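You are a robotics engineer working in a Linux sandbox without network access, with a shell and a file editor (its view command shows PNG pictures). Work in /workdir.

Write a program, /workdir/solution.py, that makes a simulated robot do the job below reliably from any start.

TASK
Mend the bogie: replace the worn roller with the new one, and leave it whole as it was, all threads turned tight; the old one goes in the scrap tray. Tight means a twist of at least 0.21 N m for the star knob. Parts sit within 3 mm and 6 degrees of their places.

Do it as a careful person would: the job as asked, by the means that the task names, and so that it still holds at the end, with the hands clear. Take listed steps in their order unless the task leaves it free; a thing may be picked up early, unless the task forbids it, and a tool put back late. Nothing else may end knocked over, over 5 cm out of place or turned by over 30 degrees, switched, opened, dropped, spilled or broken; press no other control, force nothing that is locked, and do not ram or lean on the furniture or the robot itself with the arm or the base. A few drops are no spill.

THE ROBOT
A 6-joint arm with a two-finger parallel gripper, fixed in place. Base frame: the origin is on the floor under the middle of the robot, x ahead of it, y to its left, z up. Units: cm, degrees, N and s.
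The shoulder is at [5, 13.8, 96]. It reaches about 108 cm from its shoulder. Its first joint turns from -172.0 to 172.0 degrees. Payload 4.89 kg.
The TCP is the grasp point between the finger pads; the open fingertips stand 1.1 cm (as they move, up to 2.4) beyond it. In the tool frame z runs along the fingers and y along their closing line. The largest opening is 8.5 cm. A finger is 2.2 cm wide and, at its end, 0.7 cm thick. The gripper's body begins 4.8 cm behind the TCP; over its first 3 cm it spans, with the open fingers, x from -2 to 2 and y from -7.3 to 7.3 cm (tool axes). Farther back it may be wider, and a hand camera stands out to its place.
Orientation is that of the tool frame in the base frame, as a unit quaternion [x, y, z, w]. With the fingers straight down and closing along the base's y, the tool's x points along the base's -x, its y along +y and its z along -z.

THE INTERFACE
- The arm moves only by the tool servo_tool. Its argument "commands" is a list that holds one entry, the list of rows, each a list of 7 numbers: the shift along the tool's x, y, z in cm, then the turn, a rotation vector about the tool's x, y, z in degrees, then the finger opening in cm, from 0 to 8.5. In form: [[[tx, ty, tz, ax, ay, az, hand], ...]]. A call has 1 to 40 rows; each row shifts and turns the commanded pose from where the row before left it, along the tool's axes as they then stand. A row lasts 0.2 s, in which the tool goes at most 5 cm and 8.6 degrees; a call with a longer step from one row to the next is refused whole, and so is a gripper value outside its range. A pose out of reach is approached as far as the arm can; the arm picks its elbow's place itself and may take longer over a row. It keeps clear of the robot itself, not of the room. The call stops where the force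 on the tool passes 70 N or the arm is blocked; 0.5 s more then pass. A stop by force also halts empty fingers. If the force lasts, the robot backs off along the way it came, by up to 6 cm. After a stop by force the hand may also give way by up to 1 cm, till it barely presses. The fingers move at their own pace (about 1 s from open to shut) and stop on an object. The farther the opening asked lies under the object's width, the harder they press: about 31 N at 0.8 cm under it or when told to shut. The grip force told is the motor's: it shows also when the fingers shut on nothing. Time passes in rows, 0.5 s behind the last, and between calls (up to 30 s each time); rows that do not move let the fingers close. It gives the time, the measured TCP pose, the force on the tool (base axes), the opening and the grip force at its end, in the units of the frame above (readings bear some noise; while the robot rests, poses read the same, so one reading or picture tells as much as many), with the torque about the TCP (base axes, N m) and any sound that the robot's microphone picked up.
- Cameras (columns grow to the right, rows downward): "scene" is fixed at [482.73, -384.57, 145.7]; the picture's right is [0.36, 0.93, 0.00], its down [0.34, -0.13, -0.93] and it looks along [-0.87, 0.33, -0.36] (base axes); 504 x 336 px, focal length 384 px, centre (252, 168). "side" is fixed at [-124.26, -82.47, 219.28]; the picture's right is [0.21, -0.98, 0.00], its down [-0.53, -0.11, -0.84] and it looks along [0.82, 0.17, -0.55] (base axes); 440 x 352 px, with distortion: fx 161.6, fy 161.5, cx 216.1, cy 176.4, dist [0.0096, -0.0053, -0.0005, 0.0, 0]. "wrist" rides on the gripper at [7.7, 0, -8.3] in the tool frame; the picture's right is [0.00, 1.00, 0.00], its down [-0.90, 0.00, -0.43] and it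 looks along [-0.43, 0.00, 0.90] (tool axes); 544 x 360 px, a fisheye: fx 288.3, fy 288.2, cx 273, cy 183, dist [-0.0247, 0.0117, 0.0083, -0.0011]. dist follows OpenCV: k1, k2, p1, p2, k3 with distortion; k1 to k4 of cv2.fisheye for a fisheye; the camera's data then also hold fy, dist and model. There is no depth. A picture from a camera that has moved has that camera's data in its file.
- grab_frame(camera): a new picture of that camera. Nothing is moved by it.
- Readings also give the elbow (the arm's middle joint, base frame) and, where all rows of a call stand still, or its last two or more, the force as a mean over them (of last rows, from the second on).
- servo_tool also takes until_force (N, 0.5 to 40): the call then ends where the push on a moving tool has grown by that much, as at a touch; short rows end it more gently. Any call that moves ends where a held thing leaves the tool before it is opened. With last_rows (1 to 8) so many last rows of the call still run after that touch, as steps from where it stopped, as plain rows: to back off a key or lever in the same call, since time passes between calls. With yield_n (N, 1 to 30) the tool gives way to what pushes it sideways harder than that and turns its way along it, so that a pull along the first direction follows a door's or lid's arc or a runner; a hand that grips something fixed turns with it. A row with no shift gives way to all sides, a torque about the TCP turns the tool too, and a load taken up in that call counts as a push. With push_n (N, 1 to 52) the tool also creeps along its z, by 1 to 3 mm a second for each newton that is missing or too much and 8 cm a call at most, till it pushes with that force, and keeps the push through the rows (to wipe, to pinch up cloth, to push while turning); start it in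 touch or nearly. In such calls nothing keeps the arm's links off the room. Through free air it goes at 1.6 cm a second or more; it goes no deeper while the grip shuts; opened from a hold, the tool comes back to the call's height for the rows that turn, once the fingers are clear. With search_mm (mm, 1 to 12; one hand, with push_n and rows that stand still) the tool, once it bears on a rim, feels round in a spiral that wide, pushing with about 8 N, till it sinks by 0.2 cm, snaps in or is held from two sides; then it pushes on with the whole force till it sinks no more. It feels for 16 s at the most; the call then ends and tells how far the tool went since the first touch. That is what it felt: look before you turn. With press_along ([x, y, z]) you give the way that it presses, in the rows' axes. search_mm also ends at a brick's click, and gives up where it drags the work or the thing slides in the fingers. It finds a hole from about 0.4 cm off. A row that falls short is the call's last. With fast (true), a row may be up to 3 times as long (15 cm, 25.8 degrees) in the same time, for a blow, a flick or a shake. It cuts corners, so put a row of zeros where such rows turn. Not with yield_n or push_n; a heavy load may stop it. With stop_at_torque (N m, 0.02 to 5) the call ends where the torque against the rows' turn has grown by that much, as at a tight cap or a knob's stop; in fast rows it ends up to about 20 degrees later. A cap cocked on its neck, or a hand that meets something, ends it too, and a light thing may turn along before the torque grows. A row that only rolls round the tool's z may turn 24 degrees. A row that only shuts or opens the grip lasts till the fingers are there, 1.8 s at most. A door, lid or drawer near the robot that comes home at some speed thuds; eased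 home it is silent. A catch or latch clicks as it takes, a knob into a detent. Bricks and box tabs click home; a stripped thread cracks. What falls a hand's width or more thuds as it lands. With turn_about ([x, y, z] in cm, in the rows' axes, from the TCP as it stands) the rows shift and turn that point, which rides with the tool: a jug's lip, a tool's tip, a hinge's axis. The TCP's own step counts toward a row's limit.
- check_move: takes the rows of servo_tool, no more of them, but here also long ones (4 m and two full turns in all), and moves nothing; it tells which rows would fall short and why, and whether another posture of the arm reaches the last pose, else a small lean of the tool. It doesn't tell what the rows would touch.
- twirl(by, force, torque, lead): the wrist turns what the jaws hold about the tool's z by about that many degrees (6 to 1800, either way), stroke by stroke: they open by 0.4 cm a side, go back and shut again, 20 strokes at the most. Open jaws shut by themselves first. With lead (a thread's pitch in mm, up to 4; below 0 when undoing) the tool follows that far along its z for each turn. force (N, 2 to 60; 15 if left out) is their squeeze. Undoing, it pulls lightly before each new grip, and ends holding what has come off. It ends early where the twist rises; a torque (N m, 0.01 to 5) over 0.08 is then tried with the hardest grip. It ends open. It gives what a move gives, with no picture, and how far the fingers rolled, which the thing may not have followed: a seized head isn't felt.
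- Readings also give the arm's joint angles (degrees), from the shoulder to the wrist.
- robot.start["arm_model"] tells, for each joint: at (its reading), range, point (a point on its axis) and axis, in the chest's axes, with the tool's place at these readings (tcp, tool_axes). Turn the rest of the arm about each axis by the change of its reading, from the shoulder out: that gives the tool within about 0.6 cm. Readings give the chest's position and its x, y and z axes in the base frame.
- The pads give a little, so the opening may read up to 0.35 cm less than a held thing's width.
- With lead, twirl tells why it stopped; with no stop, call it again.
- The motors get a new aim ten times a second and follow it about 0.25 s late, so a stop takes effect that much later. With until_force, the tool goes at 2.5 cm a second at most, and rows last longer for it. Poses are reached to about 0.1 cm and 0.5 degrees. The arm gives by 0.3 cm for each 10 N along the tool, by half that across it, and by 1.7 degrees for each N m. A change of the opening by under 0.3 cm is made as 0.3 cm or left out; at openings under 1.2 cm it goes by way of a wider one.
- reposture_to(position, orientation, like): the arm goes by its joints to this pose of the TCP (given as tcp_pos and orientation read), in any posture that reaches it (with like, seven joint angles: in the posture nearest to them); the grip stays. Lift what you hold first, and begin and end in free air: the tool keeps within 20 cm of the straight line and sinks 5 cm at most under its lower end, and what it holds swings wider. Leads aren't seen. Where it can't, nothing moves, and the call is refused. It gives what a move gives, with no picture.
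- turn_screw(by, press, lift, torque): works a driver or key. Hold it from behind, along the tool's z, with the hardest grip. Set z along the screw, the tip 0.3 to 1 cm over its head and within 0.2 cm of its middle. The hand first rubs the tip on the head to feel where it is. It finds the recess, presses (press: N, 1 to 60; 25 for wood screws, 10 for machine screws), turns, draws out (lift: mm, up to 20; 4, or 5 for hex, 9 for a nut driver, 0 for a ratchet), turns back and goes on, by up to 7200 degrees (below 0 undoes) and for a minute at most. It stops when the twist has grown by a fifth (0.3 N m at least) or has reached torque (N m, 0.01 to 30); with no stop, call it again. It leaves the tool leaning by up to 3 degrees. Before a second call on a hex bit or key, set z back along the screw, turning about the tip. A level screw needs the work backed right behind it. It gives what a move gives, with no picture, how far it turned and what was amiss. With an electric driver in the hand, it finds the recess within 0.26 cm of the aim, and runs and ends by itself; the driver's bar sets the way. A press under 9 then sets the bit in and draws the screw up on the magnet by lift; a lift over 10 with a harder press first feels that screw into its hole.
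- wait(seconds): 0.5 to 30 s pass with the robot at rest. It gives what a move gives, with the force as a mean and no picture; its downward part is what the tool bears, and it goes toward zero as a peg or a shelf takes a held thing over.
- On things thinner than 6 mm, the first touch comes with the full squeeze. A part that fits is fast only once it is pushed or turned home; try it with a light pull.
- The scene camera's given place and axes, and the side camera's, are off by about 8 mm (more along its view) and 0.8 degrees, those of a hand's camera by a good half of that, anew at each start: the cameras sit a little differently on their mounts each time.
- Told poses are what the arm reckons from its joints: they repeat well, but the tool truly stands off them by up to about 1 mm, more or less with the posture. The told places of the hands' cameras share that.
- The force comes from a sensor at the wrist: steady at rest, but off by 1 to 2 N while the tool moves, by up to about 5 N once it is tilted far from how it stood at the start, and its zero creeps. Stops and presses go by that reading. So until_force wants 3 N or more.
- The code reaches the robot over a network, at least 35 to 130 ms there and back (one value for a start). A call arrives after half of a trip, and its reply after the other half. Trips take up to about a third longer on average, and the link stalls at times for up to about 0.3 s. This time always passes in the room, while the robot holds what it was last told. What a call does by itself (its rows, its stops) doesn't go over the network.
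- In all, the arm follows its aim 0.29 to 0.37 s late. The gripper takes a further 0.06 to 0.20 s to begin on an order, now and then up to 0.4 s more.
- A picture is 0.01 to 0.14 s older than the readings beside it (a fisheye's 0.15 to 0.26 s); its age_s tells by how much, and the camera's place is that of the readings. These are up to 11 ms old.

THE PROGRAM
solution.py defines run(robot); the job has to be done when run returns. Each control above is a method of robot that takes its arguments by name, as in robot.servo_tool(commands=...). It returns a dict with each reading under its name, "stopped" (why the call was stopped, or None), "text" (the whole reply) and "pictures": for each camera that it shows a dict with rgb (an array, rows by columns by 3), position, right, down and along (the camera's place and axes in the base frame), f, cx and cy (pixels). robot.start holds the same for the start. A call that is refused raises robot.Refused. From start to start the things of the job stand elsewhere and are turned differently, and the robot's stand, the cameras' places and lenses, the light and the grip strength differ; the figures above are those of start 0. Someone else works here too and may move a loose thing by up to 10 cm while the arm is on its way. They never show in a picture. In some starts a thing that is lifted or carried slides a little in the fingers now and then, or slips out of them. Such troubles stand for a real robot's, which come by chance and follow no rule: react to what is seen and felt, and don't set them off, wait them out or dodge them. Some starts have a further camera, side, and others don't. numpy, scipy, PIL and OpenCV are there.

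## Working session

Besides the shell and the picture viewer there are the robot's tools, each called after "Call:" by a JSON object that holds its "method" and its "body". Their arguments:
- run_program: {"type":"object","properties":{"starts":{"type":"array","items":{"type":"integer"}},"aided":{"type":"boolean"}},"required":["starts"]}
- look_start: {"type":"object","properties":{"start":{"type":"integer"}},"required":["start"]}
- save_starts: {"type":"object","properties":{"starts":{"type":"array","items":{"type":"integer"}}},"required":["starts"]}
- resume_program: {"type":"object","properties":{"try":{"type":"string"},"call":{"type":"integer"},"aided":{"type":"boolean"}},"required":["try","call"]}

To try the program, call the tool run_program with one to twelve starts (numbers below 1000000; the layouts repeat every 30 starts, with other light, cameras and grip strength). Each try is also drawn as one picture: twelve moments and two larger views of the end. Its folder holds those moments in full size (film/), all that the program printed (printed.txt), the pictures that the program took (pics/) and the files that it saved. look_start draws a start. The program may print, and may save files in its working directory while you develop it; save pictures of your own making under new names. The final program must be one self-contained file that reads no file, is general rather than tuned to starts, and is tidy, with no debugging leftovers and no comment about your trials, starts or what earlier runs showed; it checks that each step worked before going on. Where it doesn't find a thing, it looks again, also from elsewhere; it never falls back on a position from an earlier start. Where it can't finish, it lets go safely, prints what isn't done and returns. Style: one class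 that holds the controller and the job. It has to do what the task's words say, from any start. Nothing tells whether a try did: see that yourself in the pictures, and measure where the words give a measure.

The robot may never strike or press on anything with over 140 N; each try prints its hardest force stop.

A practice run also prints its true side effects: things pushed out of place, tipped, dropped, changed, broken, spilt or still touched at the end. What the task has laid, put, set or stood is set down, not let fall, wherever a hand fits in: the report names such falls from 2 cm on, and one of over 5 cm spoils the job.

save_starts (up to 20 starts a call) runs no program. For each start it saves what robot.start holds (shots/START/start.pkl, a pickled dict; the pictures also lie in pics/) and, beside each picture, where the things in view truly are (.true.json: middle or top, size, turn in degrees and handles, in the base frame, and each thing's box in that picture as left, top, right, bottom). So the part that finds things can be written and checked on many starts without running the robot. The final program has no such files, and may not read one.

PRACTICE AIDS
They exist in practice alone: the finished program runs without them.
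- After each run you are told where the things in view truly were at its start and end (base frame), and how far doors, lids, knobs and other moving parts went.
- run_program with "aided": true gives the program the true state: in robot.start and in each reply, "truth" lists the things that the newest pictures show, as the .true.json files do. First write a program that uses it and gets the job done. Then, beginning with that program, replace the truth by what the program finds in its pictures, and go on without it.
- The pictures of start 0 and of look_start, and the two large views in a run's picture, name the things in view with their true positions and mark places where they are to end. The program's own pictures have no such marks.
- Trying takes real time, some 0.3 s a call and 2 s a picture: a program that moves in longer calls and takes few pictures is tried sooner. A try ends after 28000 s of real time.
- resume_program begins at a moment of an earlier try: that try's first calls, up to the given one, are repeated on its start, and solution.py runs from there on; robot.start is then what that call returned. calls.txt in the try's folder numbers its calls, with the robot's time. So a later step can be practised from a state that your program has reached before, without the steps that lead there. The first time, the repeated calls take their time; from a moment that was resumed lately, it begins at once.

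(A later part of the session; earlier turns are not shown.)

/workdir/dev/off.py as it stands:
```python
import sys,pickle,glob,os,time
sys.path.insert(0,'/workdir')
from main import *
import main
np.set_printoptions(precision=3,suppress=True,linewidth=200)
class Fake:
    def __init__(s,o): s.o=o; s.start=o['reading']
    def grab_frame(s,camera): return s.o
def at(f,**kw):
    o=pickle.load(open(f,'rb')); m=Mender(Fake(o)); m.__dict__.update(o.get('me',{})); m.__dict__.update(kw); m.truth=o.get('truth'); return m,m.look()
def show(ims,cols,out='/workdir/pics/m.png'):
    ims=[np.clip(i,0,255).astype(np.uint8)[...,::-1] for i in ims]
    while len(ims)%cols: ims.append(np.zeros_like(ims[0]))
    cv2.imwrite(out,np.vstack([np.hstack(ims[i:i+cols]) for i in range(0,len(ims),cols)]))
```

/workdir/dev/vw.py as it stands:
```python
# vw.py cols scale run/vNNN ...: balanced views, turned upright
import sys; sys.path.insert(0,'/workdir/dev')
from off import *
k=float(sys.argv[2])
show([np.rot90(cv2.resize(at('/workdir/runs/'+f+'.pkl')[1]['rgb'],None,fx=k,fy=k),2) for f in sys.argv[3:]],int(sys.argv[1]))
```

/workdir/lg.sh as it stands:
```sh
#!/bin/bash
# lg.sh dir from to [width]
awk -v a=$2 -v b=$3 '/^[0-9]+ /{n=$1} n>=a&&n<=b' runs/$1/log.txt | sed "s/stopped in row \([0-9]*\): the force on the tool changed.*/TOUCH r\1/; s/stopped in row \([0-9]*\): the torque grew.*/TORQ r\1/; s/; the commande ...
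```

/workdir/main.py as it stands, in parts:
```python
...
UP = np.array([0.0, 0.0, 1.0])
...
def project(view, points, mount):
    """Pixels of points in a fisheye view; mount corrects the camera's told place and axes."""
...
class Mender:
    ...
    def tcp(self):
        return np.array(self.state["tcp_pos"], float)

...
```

Call:
{"method": "run_program", "body": {"starts": [80,81,82,83,84,85,86,87,88,89,68,75], "aided": true}}

```text
start 80: the program ran to its end; ended at 412 s after 220 calls; force stops 0; side effects: none; picture: runs/018_start80/film.png
truly, at the start (base frame, cm): bogie base middle [47.0, 55.0, 78.1], turned 51.0 degrees; roller middle [44.1, 51.4, 77.8], turned 51.0 degrees; roller middle [20.5, 60.8, 75.5], turned -38.0 degrees; bridge plate middle [47.0, 55.0, 80.9], turned 51.0 degrees; star knob middle [44.1, 51.4, 82.1], turned 51.0 degrees; star knob middle [49.9, 58.6, 82.1], turned 51.0 degrees; worn roller middle [49.9, 58.6, 77.8], turned 51.0 degrees
truly, at the end (base frame, cm): bogie base middle [47.0, 55.0, 78.1], turned 51.0 degrees; roller middle [44.1, 51.5, 77.8], turned 51.0 degrees; roller middle [49.9, 58.5, 77.8], turned 156.0 degrees; bridge plate middle [47.0, 55.0, 80.9], turned 50.0 degrees; star knob middle [36.9, 65.0, 74.8], turned -174.0 degrees; star knob middle [52.8, 53.3, 74.8], turned 40.0 degrees; worn roller middle [73.5, 60.7, 75.9], turned -101.0 degrees; scrap top [75.0, 62.2, 74.4], turned 3.0 degrees; scrap tray middle [75.0, 62.2, 75.6], turned 3.0 degrees; leaflet middle [42.7, 91.8, 87.3], turned 14.0 degrees
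INJECT call 143 spacer near at [ 4.6  0.  12.4]
spacer: it slipped out of the fingers
   lies spacer [-4.6, 0.1, 5.8] t0 y0 [-0.3, -10.1, 0.5] t0 y-16
spacer: the fingers did not close on it
INJECT call 179 plate hover at [ 0.1  0.  11.5]
plate: it slipped out of the fingers
   lies plate [-0.1, 0.1, 6.9] t0 y0
INJECT call 202 second knob near at [ 3.8 -1.9 12.7]
second knob: it slipped out of the fingers
   lies second knob [1.2, 14.2, 0.8] t0 y135 [2.3, -5.5, 0.8] t0 y-10
second knob: the fingers met something on the way down
second knob: the fingers met something on the way down
gave up
sim 411.9 real 679

start 81: the program ran to its end; ended at 455 s after 244 calls; force stops 0; side effects: none; picture: runs/018_start81/film.png
truly, at the start (base frame, cm): bogie base middle [47.1, 62.6, 78.1], turned 18.0 degrees; bronze spacer middle [42.7, 61.2, 79.8], turned 18.0 degrees; roller middle [42.7, 61.2, 77.8], turned 18.0 degrees; bronze spacer middle [51.4, 64.0, 79.8], turned 18.0 degrees; roller middle [19.4, 53.5, 75.5], turned -72.0 degrees; bridge plate middle [47.1, 62.6, 80.9], turned 18.0 degrees; star knob middle [42.7, 61.2, 82.1], turned 18.0 degrees; star knob middle [51.4, 64.0, 82.1], turned 18.0 degrees; worn roller middle [51.4, 64.0, 77.8], turned 18.0 degrees; scrap top [70.0, 62.2, 74.4], turned 3.0 degrees
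truly, at the end (base frame, cm): 
INJECT call 146 spacer hover at [ 4.8 -0.1 11.5]
spacer: it slipped out of the fingers
   lies spacer [-4.5, -0.1, 5.8] t0 y0 [4.7, -0.1, 5.8] t0 y-28
INJECT call 170 plate near at [ 0.1  0.1 11.4]
plate: it slipped out of the fingers
   lies plate [-0.0, -0.1, 6.9] t0 y0
second knob: the fingers did not close on it
INJECT call 204 second knob near at [ 2.6 -2.5 12.5]
second knob: it slipped out of the fingers
   lies second knob [0.7, -13.9, 0.8] t0 y111 [-5.4, -8.0, 0.8] t180 y-25
second knob: its thread does not take
gave up
sim 455.4 real 777

start 82: the program ran to its end; ended at 290 s after 147 calls; force stops 0; side effects: none; picture: runs/018_start82/film.png
truly, at the start (base frame, cm): bogie base middle [43.3, 73.8, 78.1], turned -39.0 degrees; roller middle [39.7, 76.7, 77.8], turned -39.0 degrees; roller middle [46.9, 48.0, 75.5], turned -82.0 degrees; bridge plate middle [43.3, 73.8, 80.9], turned -39.0 degrees; star knob middle [39.7, 76.7, 82.1], turned -39.0 degrees; star knob middle [46.9, 70.8, 82.1], turned -39.0 degrees; worn roller middle [46.9, 70.8, 77.8], turned -39.0 degrees; scrap top [70.0, 67.2, 74.4], turned 3.0 degrees
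truly, at the end (base frame, cm): bogie base middle [43.3, 73.8, 78.1], turned -39.0 degrees; bronze spacer middle [39.8, 76.7, 79.8], turned -39.0 degrees; roller middle [39.8, 76.7, 77.8], turned -39.0 degrees; bronze spacer middle [46.9, 70.8, 75.7], turned -39.0 degrees; bronze spacer middle [42.3, 55.8, 74.5], turned -39.0 degrees; roller middle [46.9, 48.0, 75.5], turned -82.0 degrees; bridge plate middle [27.3, 57.9, 74.4], turned -39.0 degrees; star knob middle [35.4, 61.7, 74.8], turned 83.0 degrees; star knob middle [28.3, 67.8, 74.8], turned 95.0 degrees; worn roller middle [61.8, 55.8, 75.5], turned -172.0 degrees; scrap top [70.7, 67.2, 74.4], turned 6.0 degrees; scrap tray middle [70.7, 67.2, 75.6], turned 6.0 degrees; leaflet middle [45.1, 98.9, 87.3], turned 0.0 degrees; work gloves middle [90.0, 94.9, 75.3], turned -14.0 degrees
INJECT call 121 worn roller any at [24.8  6.7 16. ]
worn roller: it slipped out of the fingers
   lies worn roller [21.8, 0.4, 1.4] t0 y-124
worn roller: it slipped out of the fingers
worn roller: it slipped out of the fingers
gave up
sim 289.9 real 516

start 83: the program ran to its end; ended at 385 s after 201 calls; force stops 0; side effects: none; picture: runs/018_start83/film.png
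truly, at the start (base frame, cm): bogie base middle [26.0, 42.1, 78.1], turned 27.0 degrees; roller middle [21.9, 40.0, 77.8], turned 27.0 degrees; roller middle [7.2, 71.1, 75.5], turned -128.0 degrees; bridge plate middle [26.0, 42.1, 80.9], turned 27.0 degrees; star knob middle [30.1, 44.2, 82.1], turned 27.0 degrees; worn roller middle [30.1, 44.2, 77.8], turned 27.0 degrees; scrap top [53.1, 54.9, 74.4], turned -65.0 degrees; oil can middle [-10.0, 89.7, 83.3], turned 15.0 degrees
truly, at the end (base frame, cm): bogie base middle [25.9, 42.1, 78.1], turned 27.0 degrees; bronze spacer middle [21.8, 40.0, 79.8], turned 27.0 degrees; roller middle [21.8, 40.0, 77.8], turned 27.0 degrees; bronze spacer middle [22.6, 46.3, 74.5], turned 15.0 degrees; roller middle [30.0, 44.2, 77.8], turned 31.0 degrees; bridge plate middle [16.8, 62.1, 74.4], turned 27.0 degrees; star knob middle [18.9, 54.1, 74.8], turned 159.0 degrees; star knob middle [38.1, 32.2, 74.8], turned 133.0 degrees; worn roller middle [53.2, 55.0, 75.9], turned -155.0 degrees; scrap top [53.1, 54.9, 74.4], turned -65.0 degrees; scrap tray middle [53.1, 54.9, 75.6], turned -65.0 degrees
INJECT call 105 spacer near at [ 5.7  4.7 12.4]
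spacer: it slipped out of the fingers
   lies spacer [-4.6, -0.1, 5.7] t0 y0 [4.6, -0.0, 5.7] t0 y0
spacer: it is nowhere to be seen
INJECT call 182 spacer near at [ 4.6  0.1 12.5]
spacer: it slipped out of the fingers
   lies spacer [-4.6, -0.0, 5.7] t0 y0 [-1.0, 5.2, 0.4] t0 y-12
spacer: the fingers did not close on it
spacer: the fingers met something on the way down
gave up
sim 385.4 real 658

start 84: the program ran to its end; ended at 311 s after 151 calls; force stops 0; side effects: none; picture: runs/018_start84/film.png
truly, at the start (base frame, cm): bogie base middle [25.0, 64.7, 78.1], turned -8.0 degrees; roller middle [20.5, 65.4, 77.8], turned -8.0 degrees; roller middle [12.3, 50.8, 75.5], turned -175.0 degrees; bridge plate middle [25.0, 64.7, 80.9], turned -8.0 degrees; star knob middle [20.5, 65.4, 82.1], turned -8.0 degrees; star knob middle [29.6, 64.1, 82.1], turned -8.0 degrees; worn roller middle [29.6, 64.1, 77.8], turned -8.0 degrees
truly, at the end (base frame, cm): bogie base middle [25.1, 64.7, 78.1], turned -8.0 degrees; bronze spacer middle [20.5, 65.4, 79.8], turned -8.0 degrees; roller middle [20.5, 65.4, 77.8], turned -8.0 degrees; bronze spacer middle [36.8, 54.8, 75.2], turned -34.0 degrees; roller middle [12.3, 50.8, 75.5], turned -175.0 degrees; bridge plate middle [29.0, 41.8, 74.4], turned -8.0 degrees; star knob middle [25.1, 50.8, 74.8], turned 105.0 degrees; star knob middle [33.0, 48.7, 74.8], turned 108.0 degrees; worn roller middle [29.6, 64.1, 77.8], turned -8.0 degrees; leaflet middle [24.4, 90.9, 87.3], turned -3.0 degrees; scrap tray middle [60.0, 62.2, 75.6], turned 3.0 degrees
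INJECT call 105 spacer near at [ 17.6 -10.8  12.4]
spacer: it slipped out of the fingers
   lies spacer [-4.6, 0.0, 5.8] t0 y0
spacer: it is nowhere to be seen
spacer: the fingers did not close on it
gave up
sim 311.3 real 544

start 85: the program ran to its end; ended at 561 s after 268 calls; force stops 0; side effects: none; picture: runs/018_start85/film.png
truly, at the start (base frame, cm): bogie base middle [49.9, 62.1, 78.1], turned -33.0 degrees; roller middle [46.1, 64.7, 77.8], turned -33.0 degrees; roller middle [31.8, 62.3, 75.5], turned -73.0 degrees; bridge plate middle [49.9, 62.1, 80.9], turned -33.0 degrees; worn roller middle [53.8, 59.6, 77.8], turned -33.0 degrees
truly, at the end (base frame, cm): bogie base middle [49.9, 62.1, 78.1], turned -34.0 degrees; roller middle [46.1, 64.7, 77.8], turned -34.0 degrees; roller middle [53.8, 59.6, 77.8], turned 38.0 degrees; bridge plate middle [49.9, 62.1, 80.9], turned -34.0 degrees; star knob middle [41.0, 51.1, 74.8], turned 159.0 degrees; star knob middle [53.8, 59.6, 82.1], turned -132.0 degrees; scrap tray middle [75.0, 57.2, 75.6], turned 3.0 degrees; leaflet middle [50.4, 88.7, 87.3], turned -9.0 degrees
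INJECT call 168 second knob any at [ 6.7 -8.7 12.5]
second knob: it slipped out of the fingers
   lies second knob [-1.4, -14.1, 0.8] t0 y119 [7.4, -12.0, 0.8] t0 y149
second knob: turned with 0.33 N m
INJECT call 218 first knob near at [-4.7  0.  12.5]
first knob: it slipped out of the fingers
   lies first knob [-7.1, -11.1, 0.8] t180 y-130 [4.6, 0.0, 8.1] t0 y-98
first knob: the fingers did not close on it
first knob: its thread does not take
gave up
sim 560.6 real 983

start 86: the program ran to its end; ended at 306 s after 150 calls; force stops 0; side effects: none; picture: runs/018_start86/film.png
truly, at the start (base frame, cm): bogie base middle [19.4, 53.0, 78.1], turned -21.0 degrees; roller middle [15.1, 54.6, 77.8], turned -21.0 degrees; roller middle [16.2, 74.8, 75.5], turned -142.0 degrees; bridge plate middle [19.4, 53.0, 80.9], turned -21.0 degrees; star knob middle [15.1, 54.6, 82.1], turned -21.0 degrees; star knob middle [23.6, 51.3, 82.1], turned -21.0 degrees; worn roller middle [23.6, 51.3, 77.8], turned -21.0 degrees; scrap top [33.3, 76.8, 74.4], turned 177.0 degrees
truly, at the end (base frame, cm): bogie base middle [19.4, 52.9, 78.1], turned -21.0 degrees; bronze spacer middle [15.1, 54.6, 79.8], turned -21.0 degrees; roller middle [15.1, 54.6, 77.8], turned -21.0 degrees; bronze spacer middle [-9.1, 51.4, 75.3], turned -91.0 degrees; roller middle [16.2, 74.8, 75.5], turned -142.0 degrees; bridge plate middle [-6.6, 50.9, 74.4], turned -21.0 degrees; star knob middle [36.5, 61.0, 74.8], turned 87.0 degrees; star knob middle [37.5, 43.9, 74.8], turned 88.0 degrees; worn roller middle [23.7, 51.3, 77.8], turned -21.0 degrees; scrap top [33.3, 76.8, 74.4], turned 177.0 degrees
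spacer: it slipped out of the fingers
spacer: the hand did not get where it was sent (None)
spacer: the hand did not get where it was sent (None)
gave up
sim 306.0 real 542

start 87: the program ran to its end; ended at 446 s after 230 calls; force stops 0; side effects: none; picture: runs/018_start87/film.png
truly, at the start (base frame, cm): bogie base middle [42.6, 36.3, 78.1], turned 46.0 degrees; roller middle [39.4, 33.0, 77.8], turned 46.0 degrees; roller middle [21.4, 44.4, 75.5], turned -101.0 degrees; bridge plate middle [42.6, 36.3, 80.9], turned 46.0 degrees; star knob middle [39.4, 33.0, 82.1], turned 46.0 degrees; star knob middle [45.8, 39.6, 82.1], turned 46.0 degrees; worn roller middle [45.8, 39.6, 77.8], turned 46.0 degrees; scrap top [70.0, 57.2, 74.4], turned 3.0 degrees; scrap tray middle [70.0, 57.2, 75.6], turned 3.0 degrees; leaflet middle [40.2, 82.0, 87.3], turned -3.0 degrees
truly, at the end (base frame, cm): bogie base middle [43.0, 35.9, 78.1], turned 52.0 degrees; bronze spacer middle [40.1, 32.3, 79.8], turned 51.0 degrees; roller middle [40.1, 32.3, 77.8], turned 51.0 degrees; bronze spacer middle [45.8, 39.5, 75.7], turned 52.0 degrees; bronze spacer middle [39.0, 53.0, 74.5], turned 130.0 degrees; bridge plate middle [31.7, 57.3, 74.4], turned 46.0 degrees; star knob middle [32.6, 46.2, 74.8], turned -172.0 degrees; star knob middle [54.5, 28.3, 74.8], turned 133.0 degrees; worn roller middle [53.3, 43.5, 76.1], turned 83.0 degrees; scrap top [70.0, 57.2, 74.4], turned 3.0 degrees; scrap tray middle [70.0, 57.2, 75.6], turned 3.0 degrees; leaflet middle [40.2, 82.0, 87.3], turned -3.0 degrees
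INJECT call 76 second knob any at [ 3.2 -9.6 12.6]
second knob: it slipped out of the fingers
   lies second knob [0.2, 14.2, 0.7] t0 y141
second knob: it is nowhere to be seen
INJECT call 151 spacer hover at [  9.5 -10.7  12.4]
spacer: it slipped out of the fingers
   lies spacer [7.6, -26.9, 0.4] t0 y35
spacer: it slipped out of the fingers
INJECT call 198 worn roller near at [ 8.1 -1.1 12.9]
worn roller: it slipped out of the fingers
   lies worn roller [4.6, 0.1, 3.7] t0 y6
worn roller: it is nowhere to be seen
worn roller: it slipped out of the fingers
gave up
sim 446.3 real 734

start 88: the program ran to its end; ended at 331 s after 162 calls; force stops 0; side effects: none; picture: runs/018_start88/film.png
truly, at the start (base frame, cm): bogie base middle [38.3, 58.4, 78.1], turned 34.0 degrees; roller middle [34.4, 55.8, 77.8], turned 34.0 degrees; roller middle [9.0, 70.1, 75.5], turned 157.0 degrees; bridge plate middle [38.3, 58.4, 80.9], turned 34.0 degrees; star knob middle [34.4, 55.8, 82.1], turned 34.0 degrees; star knob middle [42.1, 60.9, 82.1], turned 34.0 degrees; worn roller middle [42.1, 60.9, 77.8], turned 34.0 degrees; scrap top [65.0, 57.2, 74.4], turned 3.0 degrees
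truly, at the end (base frame, cm): bogie base middle [38.2, 58.4, 78.1], turned 34.0 degrees; bronze spacer middle [34.4, 55.8, 79.8], turned 37.0 degrees; roller middle [34.4, 55.8, 77.8], turned 38.0 degrees; bronze spacer middle [42.1, 60.9, 75.7], turned 34.0 degrees; bronze spacer middle [19.3, 61.4, 74.5], turned 25.0 degrees; roller middle [75.1, 76.6, 76.7], turned 10.0 degrees; bridge plate middle [45.2, 36.3, 74.4], turned 34.0 degrees; star knob middle [44.2, 45.4, 74.8], turned 145.0 degrees; star knob middle [37.3, 40.5, 74.8], turned 158.0 degrees; worn roller middle [64.9, 57.0, 75.9], turned -95.0 degrees; scrap top [65.0, 57.2, 74.4], turned 3.0 degrees
INJECT call 132 new roller near at [ 4.5 -0.1 11.4]
new roller: it slipped out of the fingers
   lies new roller [-4.6, -0.1, 3.7] t0 y4
new roller: the fingers did not close on it
new roller: it is nowhere to be seen
gave up
sim 331.1 real 555

start 89: the program ran to its end; ended at 723 s after 356 calls; force stops 0; side effects: none; picture: runs/018_start89/film.png
truly, at the start (base frame, cm): bogie base middle [23.6, 64.5, 78.1], turned -54.0 degrees; roller middle [20.9, 68.2, 77.8], turned -54.0 degrees; roller middle [46.8, 59.8, 75.5], turned 43.0 degrees; bridge plate middle [23.6, 64.5, 80.9], turned -54.0 degrees; star knob middle [20.9, 68.2, 82.1], turned -54.0 degrees; star knob middle [26.4, 60.8, 82.1], turned -54.0 degrees; worn roller middle [26.4, 60.8, 77.8], turned -54.0 degrees; scrap top [65.0, 62.2, 74.4], turned 3.0 degrees
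truly, at the end (base frame, cm): bogie base middle [23.7, 64.3, 78.1], turned -52.0 degrees; roller middle [20.9, 68.0, 77.8], turned -53.0 degrees; roller middle [26.4, 60.7, 77.8], turned 129.0 degrees; bridge plate middle [23.7, 64.4, 80.9], turned -53.0 degrees; star knob middle [20.9, 67.9, 82.1], turned -147.0 degrees; star knob middle [26.5, 60.7, 82.1], turned -57.0 degrees; worn roller middle [64.9, 61.9, 75.9], turned 180.0 degrees; scrap top [65.0, 62.2, 74.4], turned 3.0 degrees; leaflet middle [33.6, 89.5, 87.3], turned 6.0 degrees
INJECT call 77 second knob near at [ 5.5 -4.6 12.6]
second knob: it slipped out of the fingers
   lies second knob [-1.5, -13.7, 0.7] t0 y128 [4.6, 0.0, 8.7] t0 y143
second knob: it is nowhere to be seen
INJECT call 131 plate near at [ -2.8 -12.8  12.3]
plate: it slipped out of the fingers
   lies plate [0.3, -10.5, 0.3] t180 y7
INJECT call 173 worn roller near at [16.4 13.7 14.2]
worn roller: it slipped out of the fingers
   lies worn roller [11.5, 8.2, 1.4] t0 y-25
INJECT call 202 new roller near at [ 4.6 -0.1 11.5]
new roller: it slipped out of the fingers
   lies new roller [-4.7, 0.0, 3.7] t0 y0 [4.5, 0.1, 3.7] t0 y-179
INJECT call 239 plate hover at [-0.  -0.  11.6]
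plate: it slipped out of the fingers
   lies plate [0.0, 0.0, 6.8] t180 y0
INJECT call 262 second knob near at [ 4.7  0.  11.9]
second knob: it slipped out of the fingers
   lies second knob [-1.5, -15.4, 0.7] t0 y137 [4.5, 0.1, 8.7] t0 y46
second knob: turned with 0.32 N m
INJECT call 307 first knob near at [-4.7 -0.  12.5]
first knob: it slipped out of the fingers
   lies first knob [-3.9, -6.9, 0.7] t0 y93 [4.5, -0.0, 8.0] t0 y-4
first knob: the fingers did not close on it
first knob: turned with 0.35 N m
The bogie is mended.
sim 723.1 real 1252

start 68: the program ran to its end; ended at 521 s after 297 calls; force stops 0; side effects: none; picture: runs/018_start68/film.png
truly, at the start (base frame, cm): bogie base middle [3.7, 72.3, 78.1], turned -39.0 degrees; bronze spacer middle [0.2, 75.2, 75.7], turned -39.0 degrees; roller middle [0.2, 75.2, 77.8], turned -39.0 degrees; roller middle [46.5, 59.2, 75.5], turned 173.0 degrees; bridge plate middle [3.7, 72.3, 80.9], turned -39.0 degrees; star knob middle [0.2, 75.2, 82.1], turned -39.0 degrees; star knob middle [7.3, 69.3, 82.1], turned -39.0 degrees; worn roller middle [7.3, 69.3, 77.8], turned -39.0 degrees; scrap top [60.0, 72.2, 74.4], turned 3.0 degrees
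truly, at the end (base frame, cm): bogie base middle [3.8, 72.2, 78.1], turned -39.0 degrees; roller middle [0.2, 75.2, 77.8], turned -39.0 degrees; bronze spacer middle [7.4, 69.3, 79.8], turned -46.0 degrees; roller middle [7.3, 69.4, 77.8], turned 173.0 degrees; bridge plate middle [3.7, 72.3, 80.9], turned -39.0 degrees; star knob middle [-4.2, 60.3, 74.8], turned 90.0 degrees; star knob middle [16.8, 79.2, 74.8], turned 119.0 degrees; worn roller middle [58.8, 70.9, 75.9], turned 113.0 degrees; scrap top [60.0, 72.2, 74.4], turned 3.0 degrees; leaflet middle [28.2, 100.2, 87.3], turned -6.0 degrees; oil can middle [-20.0, 104.7, 83.3], turned 15.0 degrees
INJECT call 109 spacer near at [  9.6 -10.5  12.4]
spacer: it slipped out of the fingers
   lies spacer [7.4, -6.2, 0.5] t0 y0
INJECT call 137 worn roller near at [12.2  5.9 13. ]
worn roller: it slipped out of the fingers
   lies worn roller [14.4, 8.2, 1.5] t180 y-119
INJECT call 168 new roller near at [ 4.6 -0.1 11.5]
new roller: it slipped out of the fingers
   lies new roller [-4.7, 0.1, 3.8] t0 y0 [14.7, 4.1, 1.5] t180 y-140
new roller: the fingers did not close on it
INJECT call 201 spacer near at [ 4.6 -0.  11.6]
spacer: it slipped out of the fingers
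   lies spacer [-4.7, 0.1, 5.8] t0 y0 [4.5, 0.0, 5.8] t0 y-5
INJECT call 226 plate hover at [ 0.  -0.  11.5]
plate: it slipped out of the fingers
   lies plate [0.0, -0.0, 6.9] t0 y0
INJECT call 249 second knob any at [ 4.6 -0.  12.5]
second knob: it slipped out of the fingers
   lies second knob [1.4, -14.3, 0.8] t0 y129 [5.3, 5.7, 0.8] t180 y-119
second knob: the fingers did not close on it
second knob: its thread does not take
gave up
sim 521.0 real 874

start 75: the program ran to its end; ended at 535 s after 277 calls; force stops 0; side effects: none; picture: runs/018_start75/film.png
truly, at the start (base frame, cm): bogie base middle [37.8, 70.2, 78.1], turned 60.0 degrees; roller middle [35.5, 66.2, 77.8], turned 60.0 degrees; roller middle [15.6, 52.9, 75.5], turned 41.0 degrees; bridge plate middle [37.8, 70.2, 80.9], turned 60.0 degrees; worn roller middle [40.1, 74.2, 77.8], turned 60.0 degrees; scrap top [70.0, 72.2, 74.4], turned 3.0 degrees
truly, at the end (base frame, cm): 
plate: it slipped out of the fingers
INJECT call 142 new roller near at [ 4.5 -0.2 11.6]
new roller: it slipped out of the fingers
   lies new roller [-4.6, -0.0, 3.8] t0 y0 [4.6, -0.1, 3.8] t0 y178
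INJECT call 177 plate near at [-0.1 -0.  11.5]
plate: it slipped out of the fingers
   lies plate [0.1, -0.2, 6.9] t0 y0
INJECT call 201 second knob any at [ 3.7 -1.8 12.5]
second knob: it slipped out of the fingers
   lies second knob [-2.0, 13.7, 0.8] t0 y133 [7.2, -8.3, 0.8] t180 y140
second knob: its thread does not take
second knob: its thread does not take
gave up
sim 534.8 real 964
```

```bash
cd /workdir && for r in 80 82 83 86 87; do echo == $r; tail -n 26 runs/018_start$r/log.txt | grep -v "^      \(truth\|held\|hold\)" | sed "s/stopped in row \([0-9]*\): the force on the tool changed.*/TOUCH r\1/; s/; the commanded.*//; s/'until_force'/uf/; s/, /,/g; s/tilt.*j6/j6/; s/Tz [-0-9.]* //" | cut -c1-150 | tail -n 11; done; for r in 81 85 68 75; do grep -n "PIC.*note_hold" runs/018_start$r/log.txt | tail -2 | cut -c1-60;  grep -n "PIC.*seen_below" runs/018_start$r/log.txt | tail -1 | cut -c1-60; done
```

```text
== 80
213 t 402.7 grip<let_go  p [52.83,53.34,77.25] j6 -90.0 F [0.1,-1.0,0.2] gap 6.55 gf 0.1  
214 t 404.0 go<rise<let_go  p [52.76,53.37,89.1] j6 -89.8 F [-0.2,0.2,0.3] gap 6.55 gf 0.1  
215 t 405.9 go<travel<seen_below<locate  p [52.8,53.26,88.95] j6 -90.0 F [-0.3,-0.2,-0.5] gap 5.04 gf 0.0  
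216 PIC v050 look<seen_below<locate<pick_up
      spot second knob 0.85 [52.791,53.295,74.027] 0
      fit sight at [52.82,53.295,74.027] moved [-0.006,0.028,0.0] turn [0.0,0.0,0.0] share 1.00
217 t 407.5 go<reach_for<pick_up<screw_on  p [52.89,53.29,78.28] j6 -89.9 F [-0.4,-0.1,0.0] gap 5.04 gf 0.1  
218 t 409.5 feel<reach_for<pick_up<screw_on {uf: 5} p [52.76,53.38,77.23] j6 -89.9 F [-0.4,-0.2,0.7] gap 5.04 gf 0.2 TOUCH r6
PRINT second knob: the fingers met something on the way down
219 t 410.6 grip<let_go  p [52.75,53.38,77.23] j6 -89.8 F [-0.3,-0.3,0.0] gap 6.55 gf 0.1  
220 t 411.9 go<rise<let_go  p [52.75,53.33,89.05] j6 -89.9 F [-0.4,-0.2,-0.8] gap 6.55 gf 0.1  
== 82
141 PIC v031 look<seen_below<locate<pick_up
      spot worn roller 1.00 [58.754,61.393,74.057] 0
      fit sight at [58.758,61.418,74.057] moved [0.021,0.014,0.0] turn [0.0,0.0,0.0] share 1.00
142 t 282.8 go<reach_for<pick_up<scrap  p [58.81,61.38,79.47] j6 19.9 F [0.2,0.0,0.4] gap 7.25 gf 0.1  
143 t 285.3 feel<reach_for<pick_up<scrap {uf: 5} p [58.68,61.4,76.46] j6 19.9 F [0.0,0.0,0.3] gap 7.25 gf 0.0  
144 t 286.8 grip<close_on<pick_up<scrap  p [58.67,61.4,76.47] j6 19.9 F [-0.2,-0.2,1.0] gap 5.44 gf 36.9  
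145 PIC v032 look<note_hold<close_on<pick_up
      fit note_hold at [58.742,61.384,74.057] moved [0.062,-0.039,0.0] turn [0.0,0.0,0.0] share 0.67
146 t 288.6 go<travel<find<scrap  p [64.23,62.55,88.92] j6 1.7 F [-0.8,-0.2,0.0] gap 4.43 gf 0.0 stopped in row 5: the held thing left the tool
PRINT worn roller: it slipped out of the fingers
147 t 289.9 grip<let_go  p [64.23,62.55,88.91] j6 1.8 F [-0.5,-0.1,0.4] gap 5.92 gf 0.1  
== 83
      spot spacer 0.85 [22.442,46.457,74.067] 0
      fit sight at [22.494,46.324,74.067] moved [0.015,0.142,0.0] turn [0.0,0.0,0.0] share 0.82
196 t 379.9 go<travel<seen_below<locate  p [22.51,46.42,89.08] j6 100.3 F [-0.2,0.7,-0.8] gap 4.17 gf 0.0  
197 PIC v049 look<seen_below<locate<pick_up
      spot spacer 0.90 [22.394,46.324,74.067] 0
      fit sight at [22.458,46.298,74.067] moved [-0.045,0.052,0.0] turn [0.0,0.0,0.0] share 0.87
198 t 381.4 go<reach_for<pick_up<put_on  p [22.52,46.3,77.88] j6 100.2 F [-0.5,0.7,-1.0] gap 4.17 gf 0.0  
199 t 382.9 feel<reach_for<pick_up<put_on {uf: 5} p [22.46,46.29,77.44] j6 100.3 F [-0.2,1.0,1.0] gap 4.17 gf 0.0 TOUCH r5
PRINT spacer: the fingers met something on the way down
200 t 384.1 grip<let_go  p [22.46,46.29,77.44] j6 100.3 F [-0.3,0.9,-0.4] gap 5.64 gf 0.0  
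201 t 385.4 go<rise<let_go  p [22.39,46.27,89.02] j6 100.0 F [-0.1,-0.1,-1.5] gap 5.64 gf 0.2  
== 86
144 PIC v038 look<locate<pick_up<park
      spot spacer 0.49 [18.637,58.267,74.077] 0
145 t 298.9 go<travel<locate<pick_up  p [2.03,41.91,102.01] j6 -10.3 F [0.3,-0.1,0.1] gap 8.52 gf 0.0  
146 PIC v039 look<locate<pick_up<park
      spot spacer 0.64 [37.237,61.667,74.077] 0
147 t 302.1 go<travel<locate<pick_up  p [22.79,35.25,102.09] j6 -12.6 F [0.4,-0.2,0.1] gap 8.52 gf 0.0  
148 PIC v040 look<locate<pick_up<park
      spot spacer 0.49 [37.037,61.767,74.077] 0
149 t 305.1 go<travel<locate<pick_up  p [2.23,38.79,102.09] j6 -10.4 F [0.7,0.1,0.5] gap 8.52 gf 0.0  
PRINT spacer: the hand did not get where it was sent (None)
150 t 306.0 grip<let_go  p [2.26,38.79,102.09] j6 -10.4 F [1.0,0.3,0.7] gap 8.52 gf 0.0  
== 87
223 PIC v061 look<hover<lift_off<scrap
      fit track_base at [43.028,35.866,74.147] moved [-0.006,0.01,0.0] turn [0.0,0.0,-0.02] share 1.00
224 t 435.0 go<reach_for<lift_off<scrap  p [45.91,39.49,81.83] j6 158.8 F [-0.9,0.7,0.3] gap 7.24 gf 0.1  
225 t 437.6 feel<reach_for<lift_off<scrap {uf: 5} p [45.88,39.45,78.88] j6 158.8 F [-0.6,0.8,-0.1] gap 7.24 gf 0.0  
226 t 439.1 grip<close_on<lift_off<scrap  p [45.83,39.48,78.89] j6 158.8 F [-3.1,1.8,0.3] gap 5.47 gf 36.7  
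227 PIC v062 look<note_hold<close_on<lift_off
      fit note_hold at [45.871,39.485,76.447] moved [-0.029,0.03,0.0] turn [0.0,0.0,0.0] share 0.65
228 t 443.0 feel<draw_off<lift_off<scrap {uf: 9} p [45.81,39.46,85.7] j6 158.8 F [-0.6,0.7,-1.9] gap 5.47 gf 37.3  
229 t 445.1 go<travel<find<scrap  p [59.56,49.14,88.88] j6 49.3 F [-0.8,0.6,-0.1] gap 4.43 gf 0.1 stopped in row 7: the held thing left the tool
PRINT worn roller: it slipped out of the fingers
230 t 446.3 grip<let_go  p [59.55,49.15,88.87] j6 49.3 F [-0.7,0.6,-0.3] gap 5.9 gf 0.0  
343:202 PIC v046 look<note_hold<close_on<pick_up
371:216 PIC v050 look<note_hold<close_on<pick_up
364:212 PIC v049 look<seen_below<locate<pick_up
353:216 PIC v045 look<note_hold<close_on<pick_up
393:238 PIC v050 look<note_hold<close_on<pick_up
386:234 PIC v049 look<seen_below<locate<pick_up
437:247 PIC v060 look<note_hold<close_on<pick_up
477:269 PIC v065 look<note_hold<close_on<pick_up
470:265 PIC v064 look<seen_below<locate<pick_up
359:213 PIC v049 look<note_hold<close_on<pick_up
429:247 PIC v056 look<note_hold<close_on<pick_up
422:243 PIC v055 look<seen_below<locate<pick_up
```

```bash
cd /workdir/dev && cat > crop.py <<'EOF'
# crop.py cols half run/vNNN[:x,y,z] ...: crops round a point (default: under the TCP)
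from off import *
ims=[]; h=int(sys.argv[2])
for a in sys.argv[3:]:
    f,_,p=a.partition(':'); m,v=at('/workdir/runs/'+f+'.pkl')
    p=np.array(eval(p),float) if p else (m.tcp-1.5*UP if m.state['finger_gap']<5.6 and m.state['gripper_force']>5 else np.array([*m.tcp[:2],75]))
    u=project(v,p,m.mount).astype(int); im=cv2.copyMakeBorder(v['rgb']*1.3,h,h,h,h,cv2.BORDER_CONSTANT)
    ims.append(np.rot90(cv2.resize(im[u[1]:u[1]+2*h,u[0]:u[0]+2*h],(300,300),interpolation=cv2.INTER_CUBIC),2))
show(ims,int(sys.argv[1]))
EOF
python3 crop.py 5 45 018_start81/v049 018_start85/v049 018_start68/v064 018_start75/v055 018_start80/v050 018_start81/v050 018_start85/v050 018_start68/v065 018_start75/v056 018_start85/v036; grep -n "PIC.*note_hold" ../runs/018_start85/log.txt | cut -c1-50; ../lg.sh 018_start81 216 226 170 | grep -v "^      held"
```

```text
71:46 PIC v011 look<note_hold<unscrew<park
106:75 PIC v014 look<note_hold<unscrew<park
125:88 PIC v017 look<note_hold<close_on<lift_off
145:102 PIC v020 look<note_hold<close_on<lift_off
162:114 PIC v022 look<note_hold<close_on<lift_off
190:130 PIC v026 look<note_hold<close_on<pick_up
218:142 PIC v030 look<note_hold<close_on<pick_up
246:154 PIC v034 look<note_hold<close_on<pick_up
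274:166 PIC v038 look<note_hold<close_on<pick_up
303:180 PIC v042 look<note_hold<close_on<pick_up
353:216 PIC v045 look<note_hold<close_on<pick_up
393:238 PIC v050 look<note_hold<close_on<pick_upawk: fatal: cannot open file `runs/018_start81/log.txt' for reading: No such file or directory
```

View /workdir/pics/m.png

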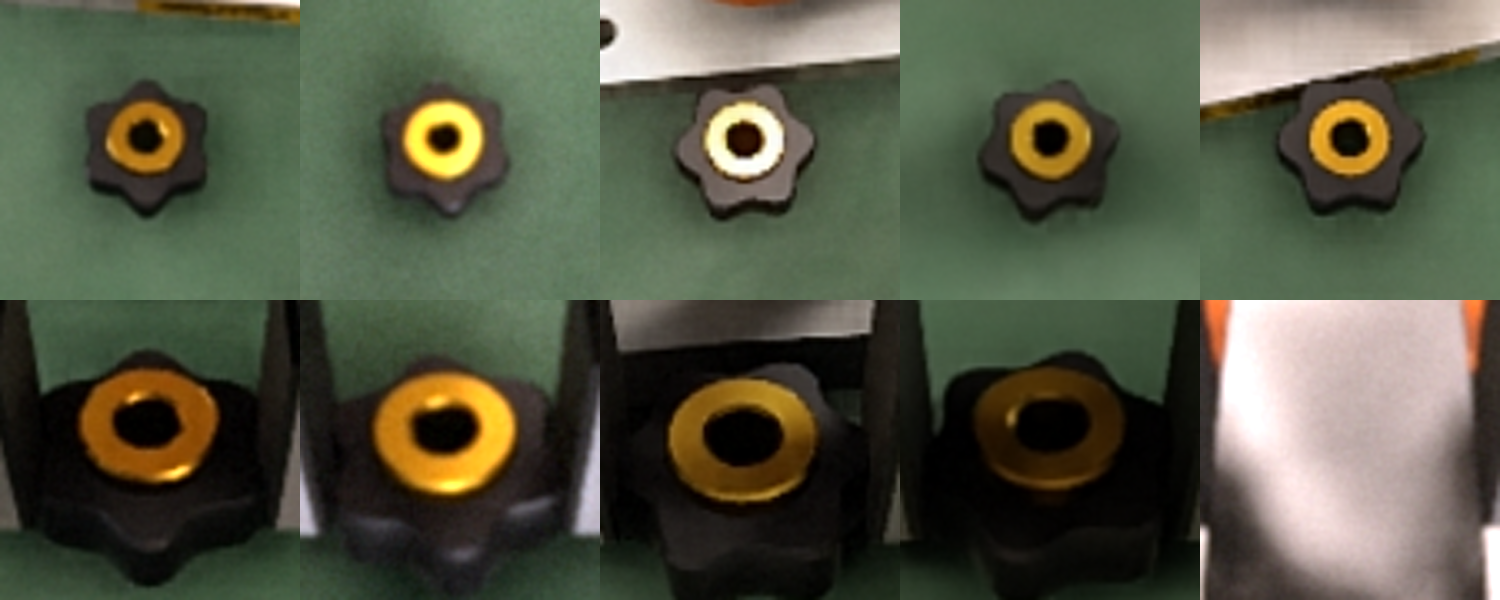

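```bash
cd /workdir/dev && python3 crop.py 5 62 018_start81/v050 018_start85/v050 018_start68/v065 018_start75/v056 018_start81/v051 018_start81/v011 018_start85/v038 018_start68/v014 018_start75/v014 018_start85/v043; cd ..; ./lg.sh 018_start81 216 226 170 | grep -v "^      held"
```

```text
216 PIC v050 look<note_hold<close_on<pick_up
      truth bogie base [47.0,62.6,78.1] y18 t0; bronze spacer [42.7,61.1,75.7] y18 t0; roller [42.7,61.1,77.8] y18 t0; roller [51.4,64.1,77.8] y84 t0; bridge plate [47.1,
      fit note_hold at [44.422,53.416,74.037] moved [0.056,-0.037,0.0] turn [0.0,0.0,0.0] share 0.83
      hold [-0.059,-0.022,2.633] seen [0.039,-0.045,0.941]
217 t 412.1 go<travel<hover<line_up  p [51.5,64.03,85.81] tilt [-0.1,0.2] j6 -153.1 F [0.2,0.0,-0.2] Tz 0.01 gap 3.28 gf 37.1  
218 PIC v051 look<hover<line_up<start_thread
      truth bogie base [47.0,62.6,78.1] y18 t0; roller [51.4,64.1,77.8] y84 t0; bridge plate [47.1,62.6,80.9] y18 t0; star knob [51.5,64.0,83.9] y78 t180
      fit track_base at [46.971,62.615,74.037] moved [-0.038,0.018,0.0] turn [0.0,0.0,0.01] share 1.00
      check_hold True [-0.054,0.009,2.637] [0.0,-0.0,0.1]
219 t 413.4 go<line_up<start_thread<screw_on  p [51.5,64.03,85.81] tilt [-0.1,0.1] j6 -165.0 F [0.1,-0.5,-0.8] Tz 0.01 gap 3.28 gf 37.9  
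220 t 417.0 feel<start_thread<screw_on {uf: 4} p [51.37,64.04,84.25] tilt [-0.1,0.1] j6 -165.0 F [-0.4,-0.1,-0.6] Tz 0.01 gap 3.28 gf 37.1  
221 t 418.6 feel<draw_off<start_thread<screw_on {uf: 9} p [51.36,64.04,85.73] tilt [-0.1,0.1] j6 -165.0 F [0.2,0.0,-1.1] Tz -0.02 gap 3.28 gf 37.3  
222 t 419.9 go<hover<line_up<start_thread  p [51.37,64.03,85.81] tilt [0.4,-0.1] j6 -153.5 F [0.0,0.0,-1.2] Tz 0.0 gap 3.28 gf 37.3  
223 PIC v052 look<hover<line_up<start_thread
      truth bogie base [47.0,62.6,78.1] y18 t0; roller [51.4,64.1,77.8] y84 t0; bridge plate [47.1,62.6,80.9] y18 t0; star knob [51.4,64.0,83.9] y79 t179
      fit track_base at [46.959,62.643,74.037] moved [-0.003,0.03,0.0] turn [0.0,0.0,-0.04] share 1.00
      check_hold True [-0.042,-0.032,2.647] [-0.0,0.0,0.1]
224 t 421.4 go<line_up<start_thread<screw_on  p [51.37,64.04,85.81] tilt [-0.4,-0.4] j6 -164.6 F [0.3,0.2,-0.7] Tz -0.01 gap 3.28 gf 37.7  
225 t 424.9 feel<start_thread<screw_on {uf: 4} p [51.35,64.05,84.21] tilt [-0.4,-0.4] j6 -164.6 F [0.3,-0.3,-0.2] Tz 0.01 gap 3.28 gf 37.2  
226 t 426.5 feel<draw_off<start_thread<screw_on {uf: 9} p [51.37,64.09,85.82] tilt [-0.4,-0.4] j6 -164.6 F [-0.1,0.1,-1.0] Tz -0.01 gap 3.28 gf 37.7  
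```

View /workdir/pics/m.png

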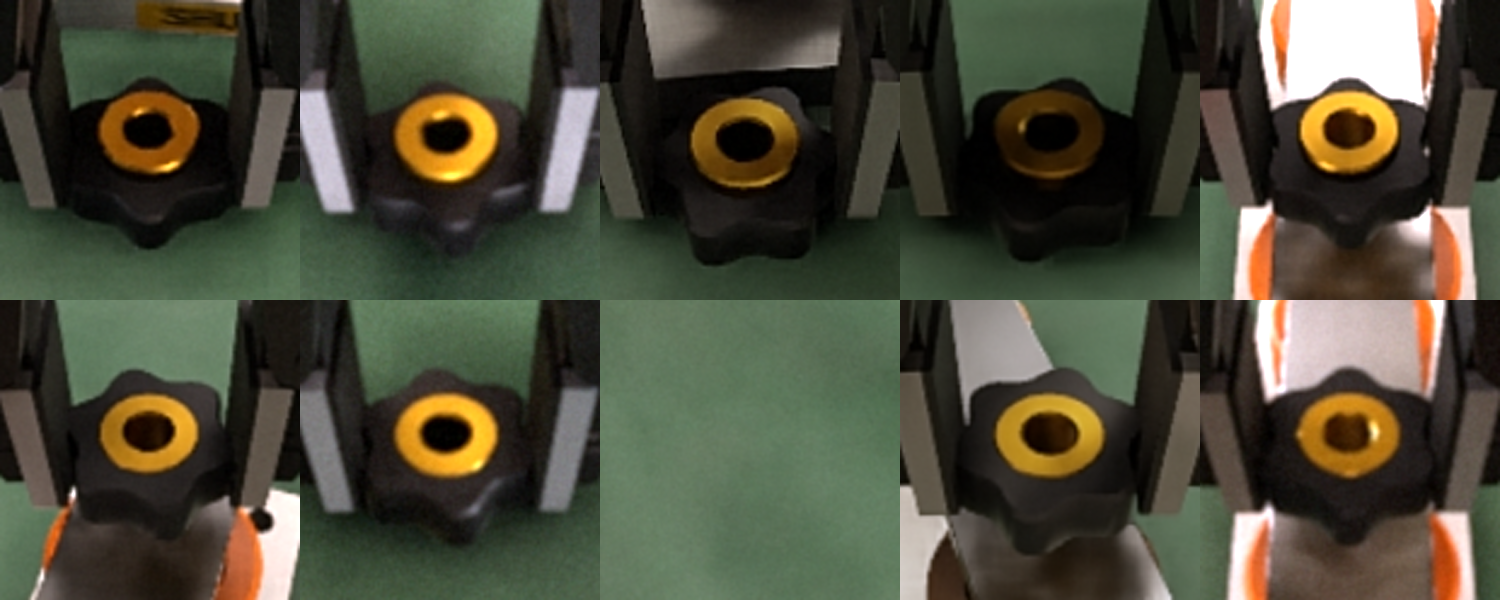

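```bash
cd /workdir && for r in 89 68 84 86 88 87 82; do echo == $r; grep -n "PIC.*\(locate\|note_hold<close_on<pick\)\|INJECT\|PRINT" runs/018_start$r/log.txt | grep -v "lies" | awk '{print $1,$2,$3,($2=="PIC"?substr($4,6,8):$4)}' | sed 's/^[0-9]*://; s/PIC //' | tail -n +1 | tr '\n' ';' | cut -c1-1500 | sed 's/PRINT INJECT call [0-9]*;//g'; echo; done
```

```text
== 89
INJECT second knob near;PRINT second knob: it;83 v016 seen_bel;85 v017 locate<p;87 v018 locate<p;89 v019 locate<p;91 v020 locate<p;93 v021 locate<p;95 v022 locate<p;97 v023 locate<p;99 v024 locate<p;101 v025 locate<p;PRINT second knob: it;INJECT plate near ;PRINT plate: it slipped;137 v033 seen_bel;139 v034 locate<p;141 v035 seen_bel;145 v036 note_hol;INJECT worn roller near;PRINT worn roller: it;177 v042 seen_bel;179 v043 locate<p;181 v044 seen_bel;185 v045 note_hol;196 v048 seen_bel;200 v049 note_hol;INJECT new roller near;PRINT new roller: it;219 v054 seen_bel;223 v055 note_hol;231 v058 seen_bel;235 v059 note_hol;INJECT plate hover ;PRINT plate: it slipped;256 v065 seen_bel;260 v066 note_hol;INJECT second knob near;PRINT second knob: it;PRINT second knob: turned;301 v070 seen_bel;305 v071 note_hol;INJECT first knob near;PRINT first knob: it;PRINT first knob: the;319 v073 seen_bel;321 v074 locate<p;323 v075 seen_bel;327 v076 note_hol;PRINT first knob: turned;PRINT The bogie is;

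== 68
INJECT spacer near ;PRINT spacer: it slipped;115 v024 seen_bel;117 v025 locate<p;119 v026 seen_bel;123 v027 note_hol;INJECT worn roller near;PRINT worn roller: it;141 v030 seen_bel;143 v031 locate<p;145 v032 seen_bel;149 v033 note_hol;162 v037 seen_bel;166 v038 note_hol;INJECT new roller near;PRINT new roller: it;PRINT new roller: the;179 v040 seen_bel;181 v041 locate<p;183 v042 seen_bel;187 v043 note_hol;195 v046 seen_bel;199 v047 note_hol;INJECT spacer near ;PRINT spacer: it slipped;218 v052 seen_bel;222 v053 note_hol;INJECT plate hover ;PRINT plate: it slipped;243 v059 seen_bel;247 v060 note_hol;INJECT second knob any;PRINT second knob: it;PRINT second knob: the;261 v062 seen_bel;263 v063 locate<p;265 v064 seen_bel;269 v065 note_hol;PRINT second knob: its;

== 84
INJECT spacer near ;PRINT spacer: it slipped;111 v022 seen_bel;113 v023 locate<p;115 v024 locate<p;117 v025 locate<p;119 v026 locate<p;121 v027 seen_bel;123 v028 seen_bel;125 v029 seen_bel;127 v030 locate<p;129 v031 locate<p;131 v032 seen_bel;133 v033 seen_bel;135 v034 seen_bel;137 v035 locate<p;139 v036 locate<p;141 v037 locate<p;PRINT spacer: it is;PRINT spacer: the fingers;

== 86
PRINT spacer: it slipped;110 v022 seen_bel;112 v023 locate<p;114 v024 locate<p;116 v025 locate<p;118 v026 locate<p;120 v027 locate<p;122 v028 locate<p;124 v029 locate<p;126 v030 locate<p;PRINT spacer: the hand;132 v032 seen_bel;134 v033 locate<p;136 v034 locate<p;138 v035 locate<p;140 v036 locate<p;142 v037 locate<p;144 v038 locate<p;146 v039 locate<p;148 v040 locate<p;PRINT spacer: the hand;

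== 88
126 v025 seen_bel;130 v026 note_hol;INJECT new roller near;PRINT new roller: it;PRINT new roller: the;143 v028 seen_bel;145 v029 locate<p;147 v030 locate<p;149 v031 locate<p;151 v032 locate<p;153 v033 locate<p;155 v034 locate<p;157 v035 locate<p;159 v036 locate<p;161 v037 locate<p;PRINT new roller: it;

== 87
INJECT second knob any;PRINT second knob: it;82 v016 seen_bel;84 v017 locate<p;86 v018 locate<p;88 v019 locate<p;90 v020 locate<p;92 v021 locate<p;94 v022 locate<p;96 v023 locate<p;98 v024 locate<p;100 v025 locate<p;PRINT second knob: it;INJECT spacer hover ;PRINT spacer: it slipped;157 v038 seen_bel;159 v039 locate<p;161 v040 locate<p;163 v041 locate<p;165 v042 seen_bel;169 v043 note_hol;PRINT spacer: it slipped;176 v045 seen_bel;178 v046 locate<p;180 v047 seen_bel;184 v048 note_hol;INJECT worn roller near;PRINT worn roller: it;202 v051 seen_bel;204 v052 locate<p;206 v053 locate<p;208 v054 locate<p;210 v055 locate<p;212 v056 locate<p;214 v057 locate<p;216 v058 locate<p;218 v059 locate<p;220 v060 locate<p;PRINT worn roller: it;PRINT worn roller: it;

== 82
INJECT worn roller any;PRINT worn roller: it;124 v025 seen_bel;126 v026 locate<p;128 v027 seen_bel;132 v028 note_hol;PRINT worn roller: it;137 v029 seen_bel;139 v030 locate<p;141 v031 seen_bel;145 v032 note_hol;PRINT worn roller: it;
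```

```bash
cd /workdir && python3 dev/vw.py 3 1 018_start89/v035 018_start89/v058 018_start68/v042 018_start84/v023 018_start86/v023 018_start89/v016
```

```text
(no output)
```

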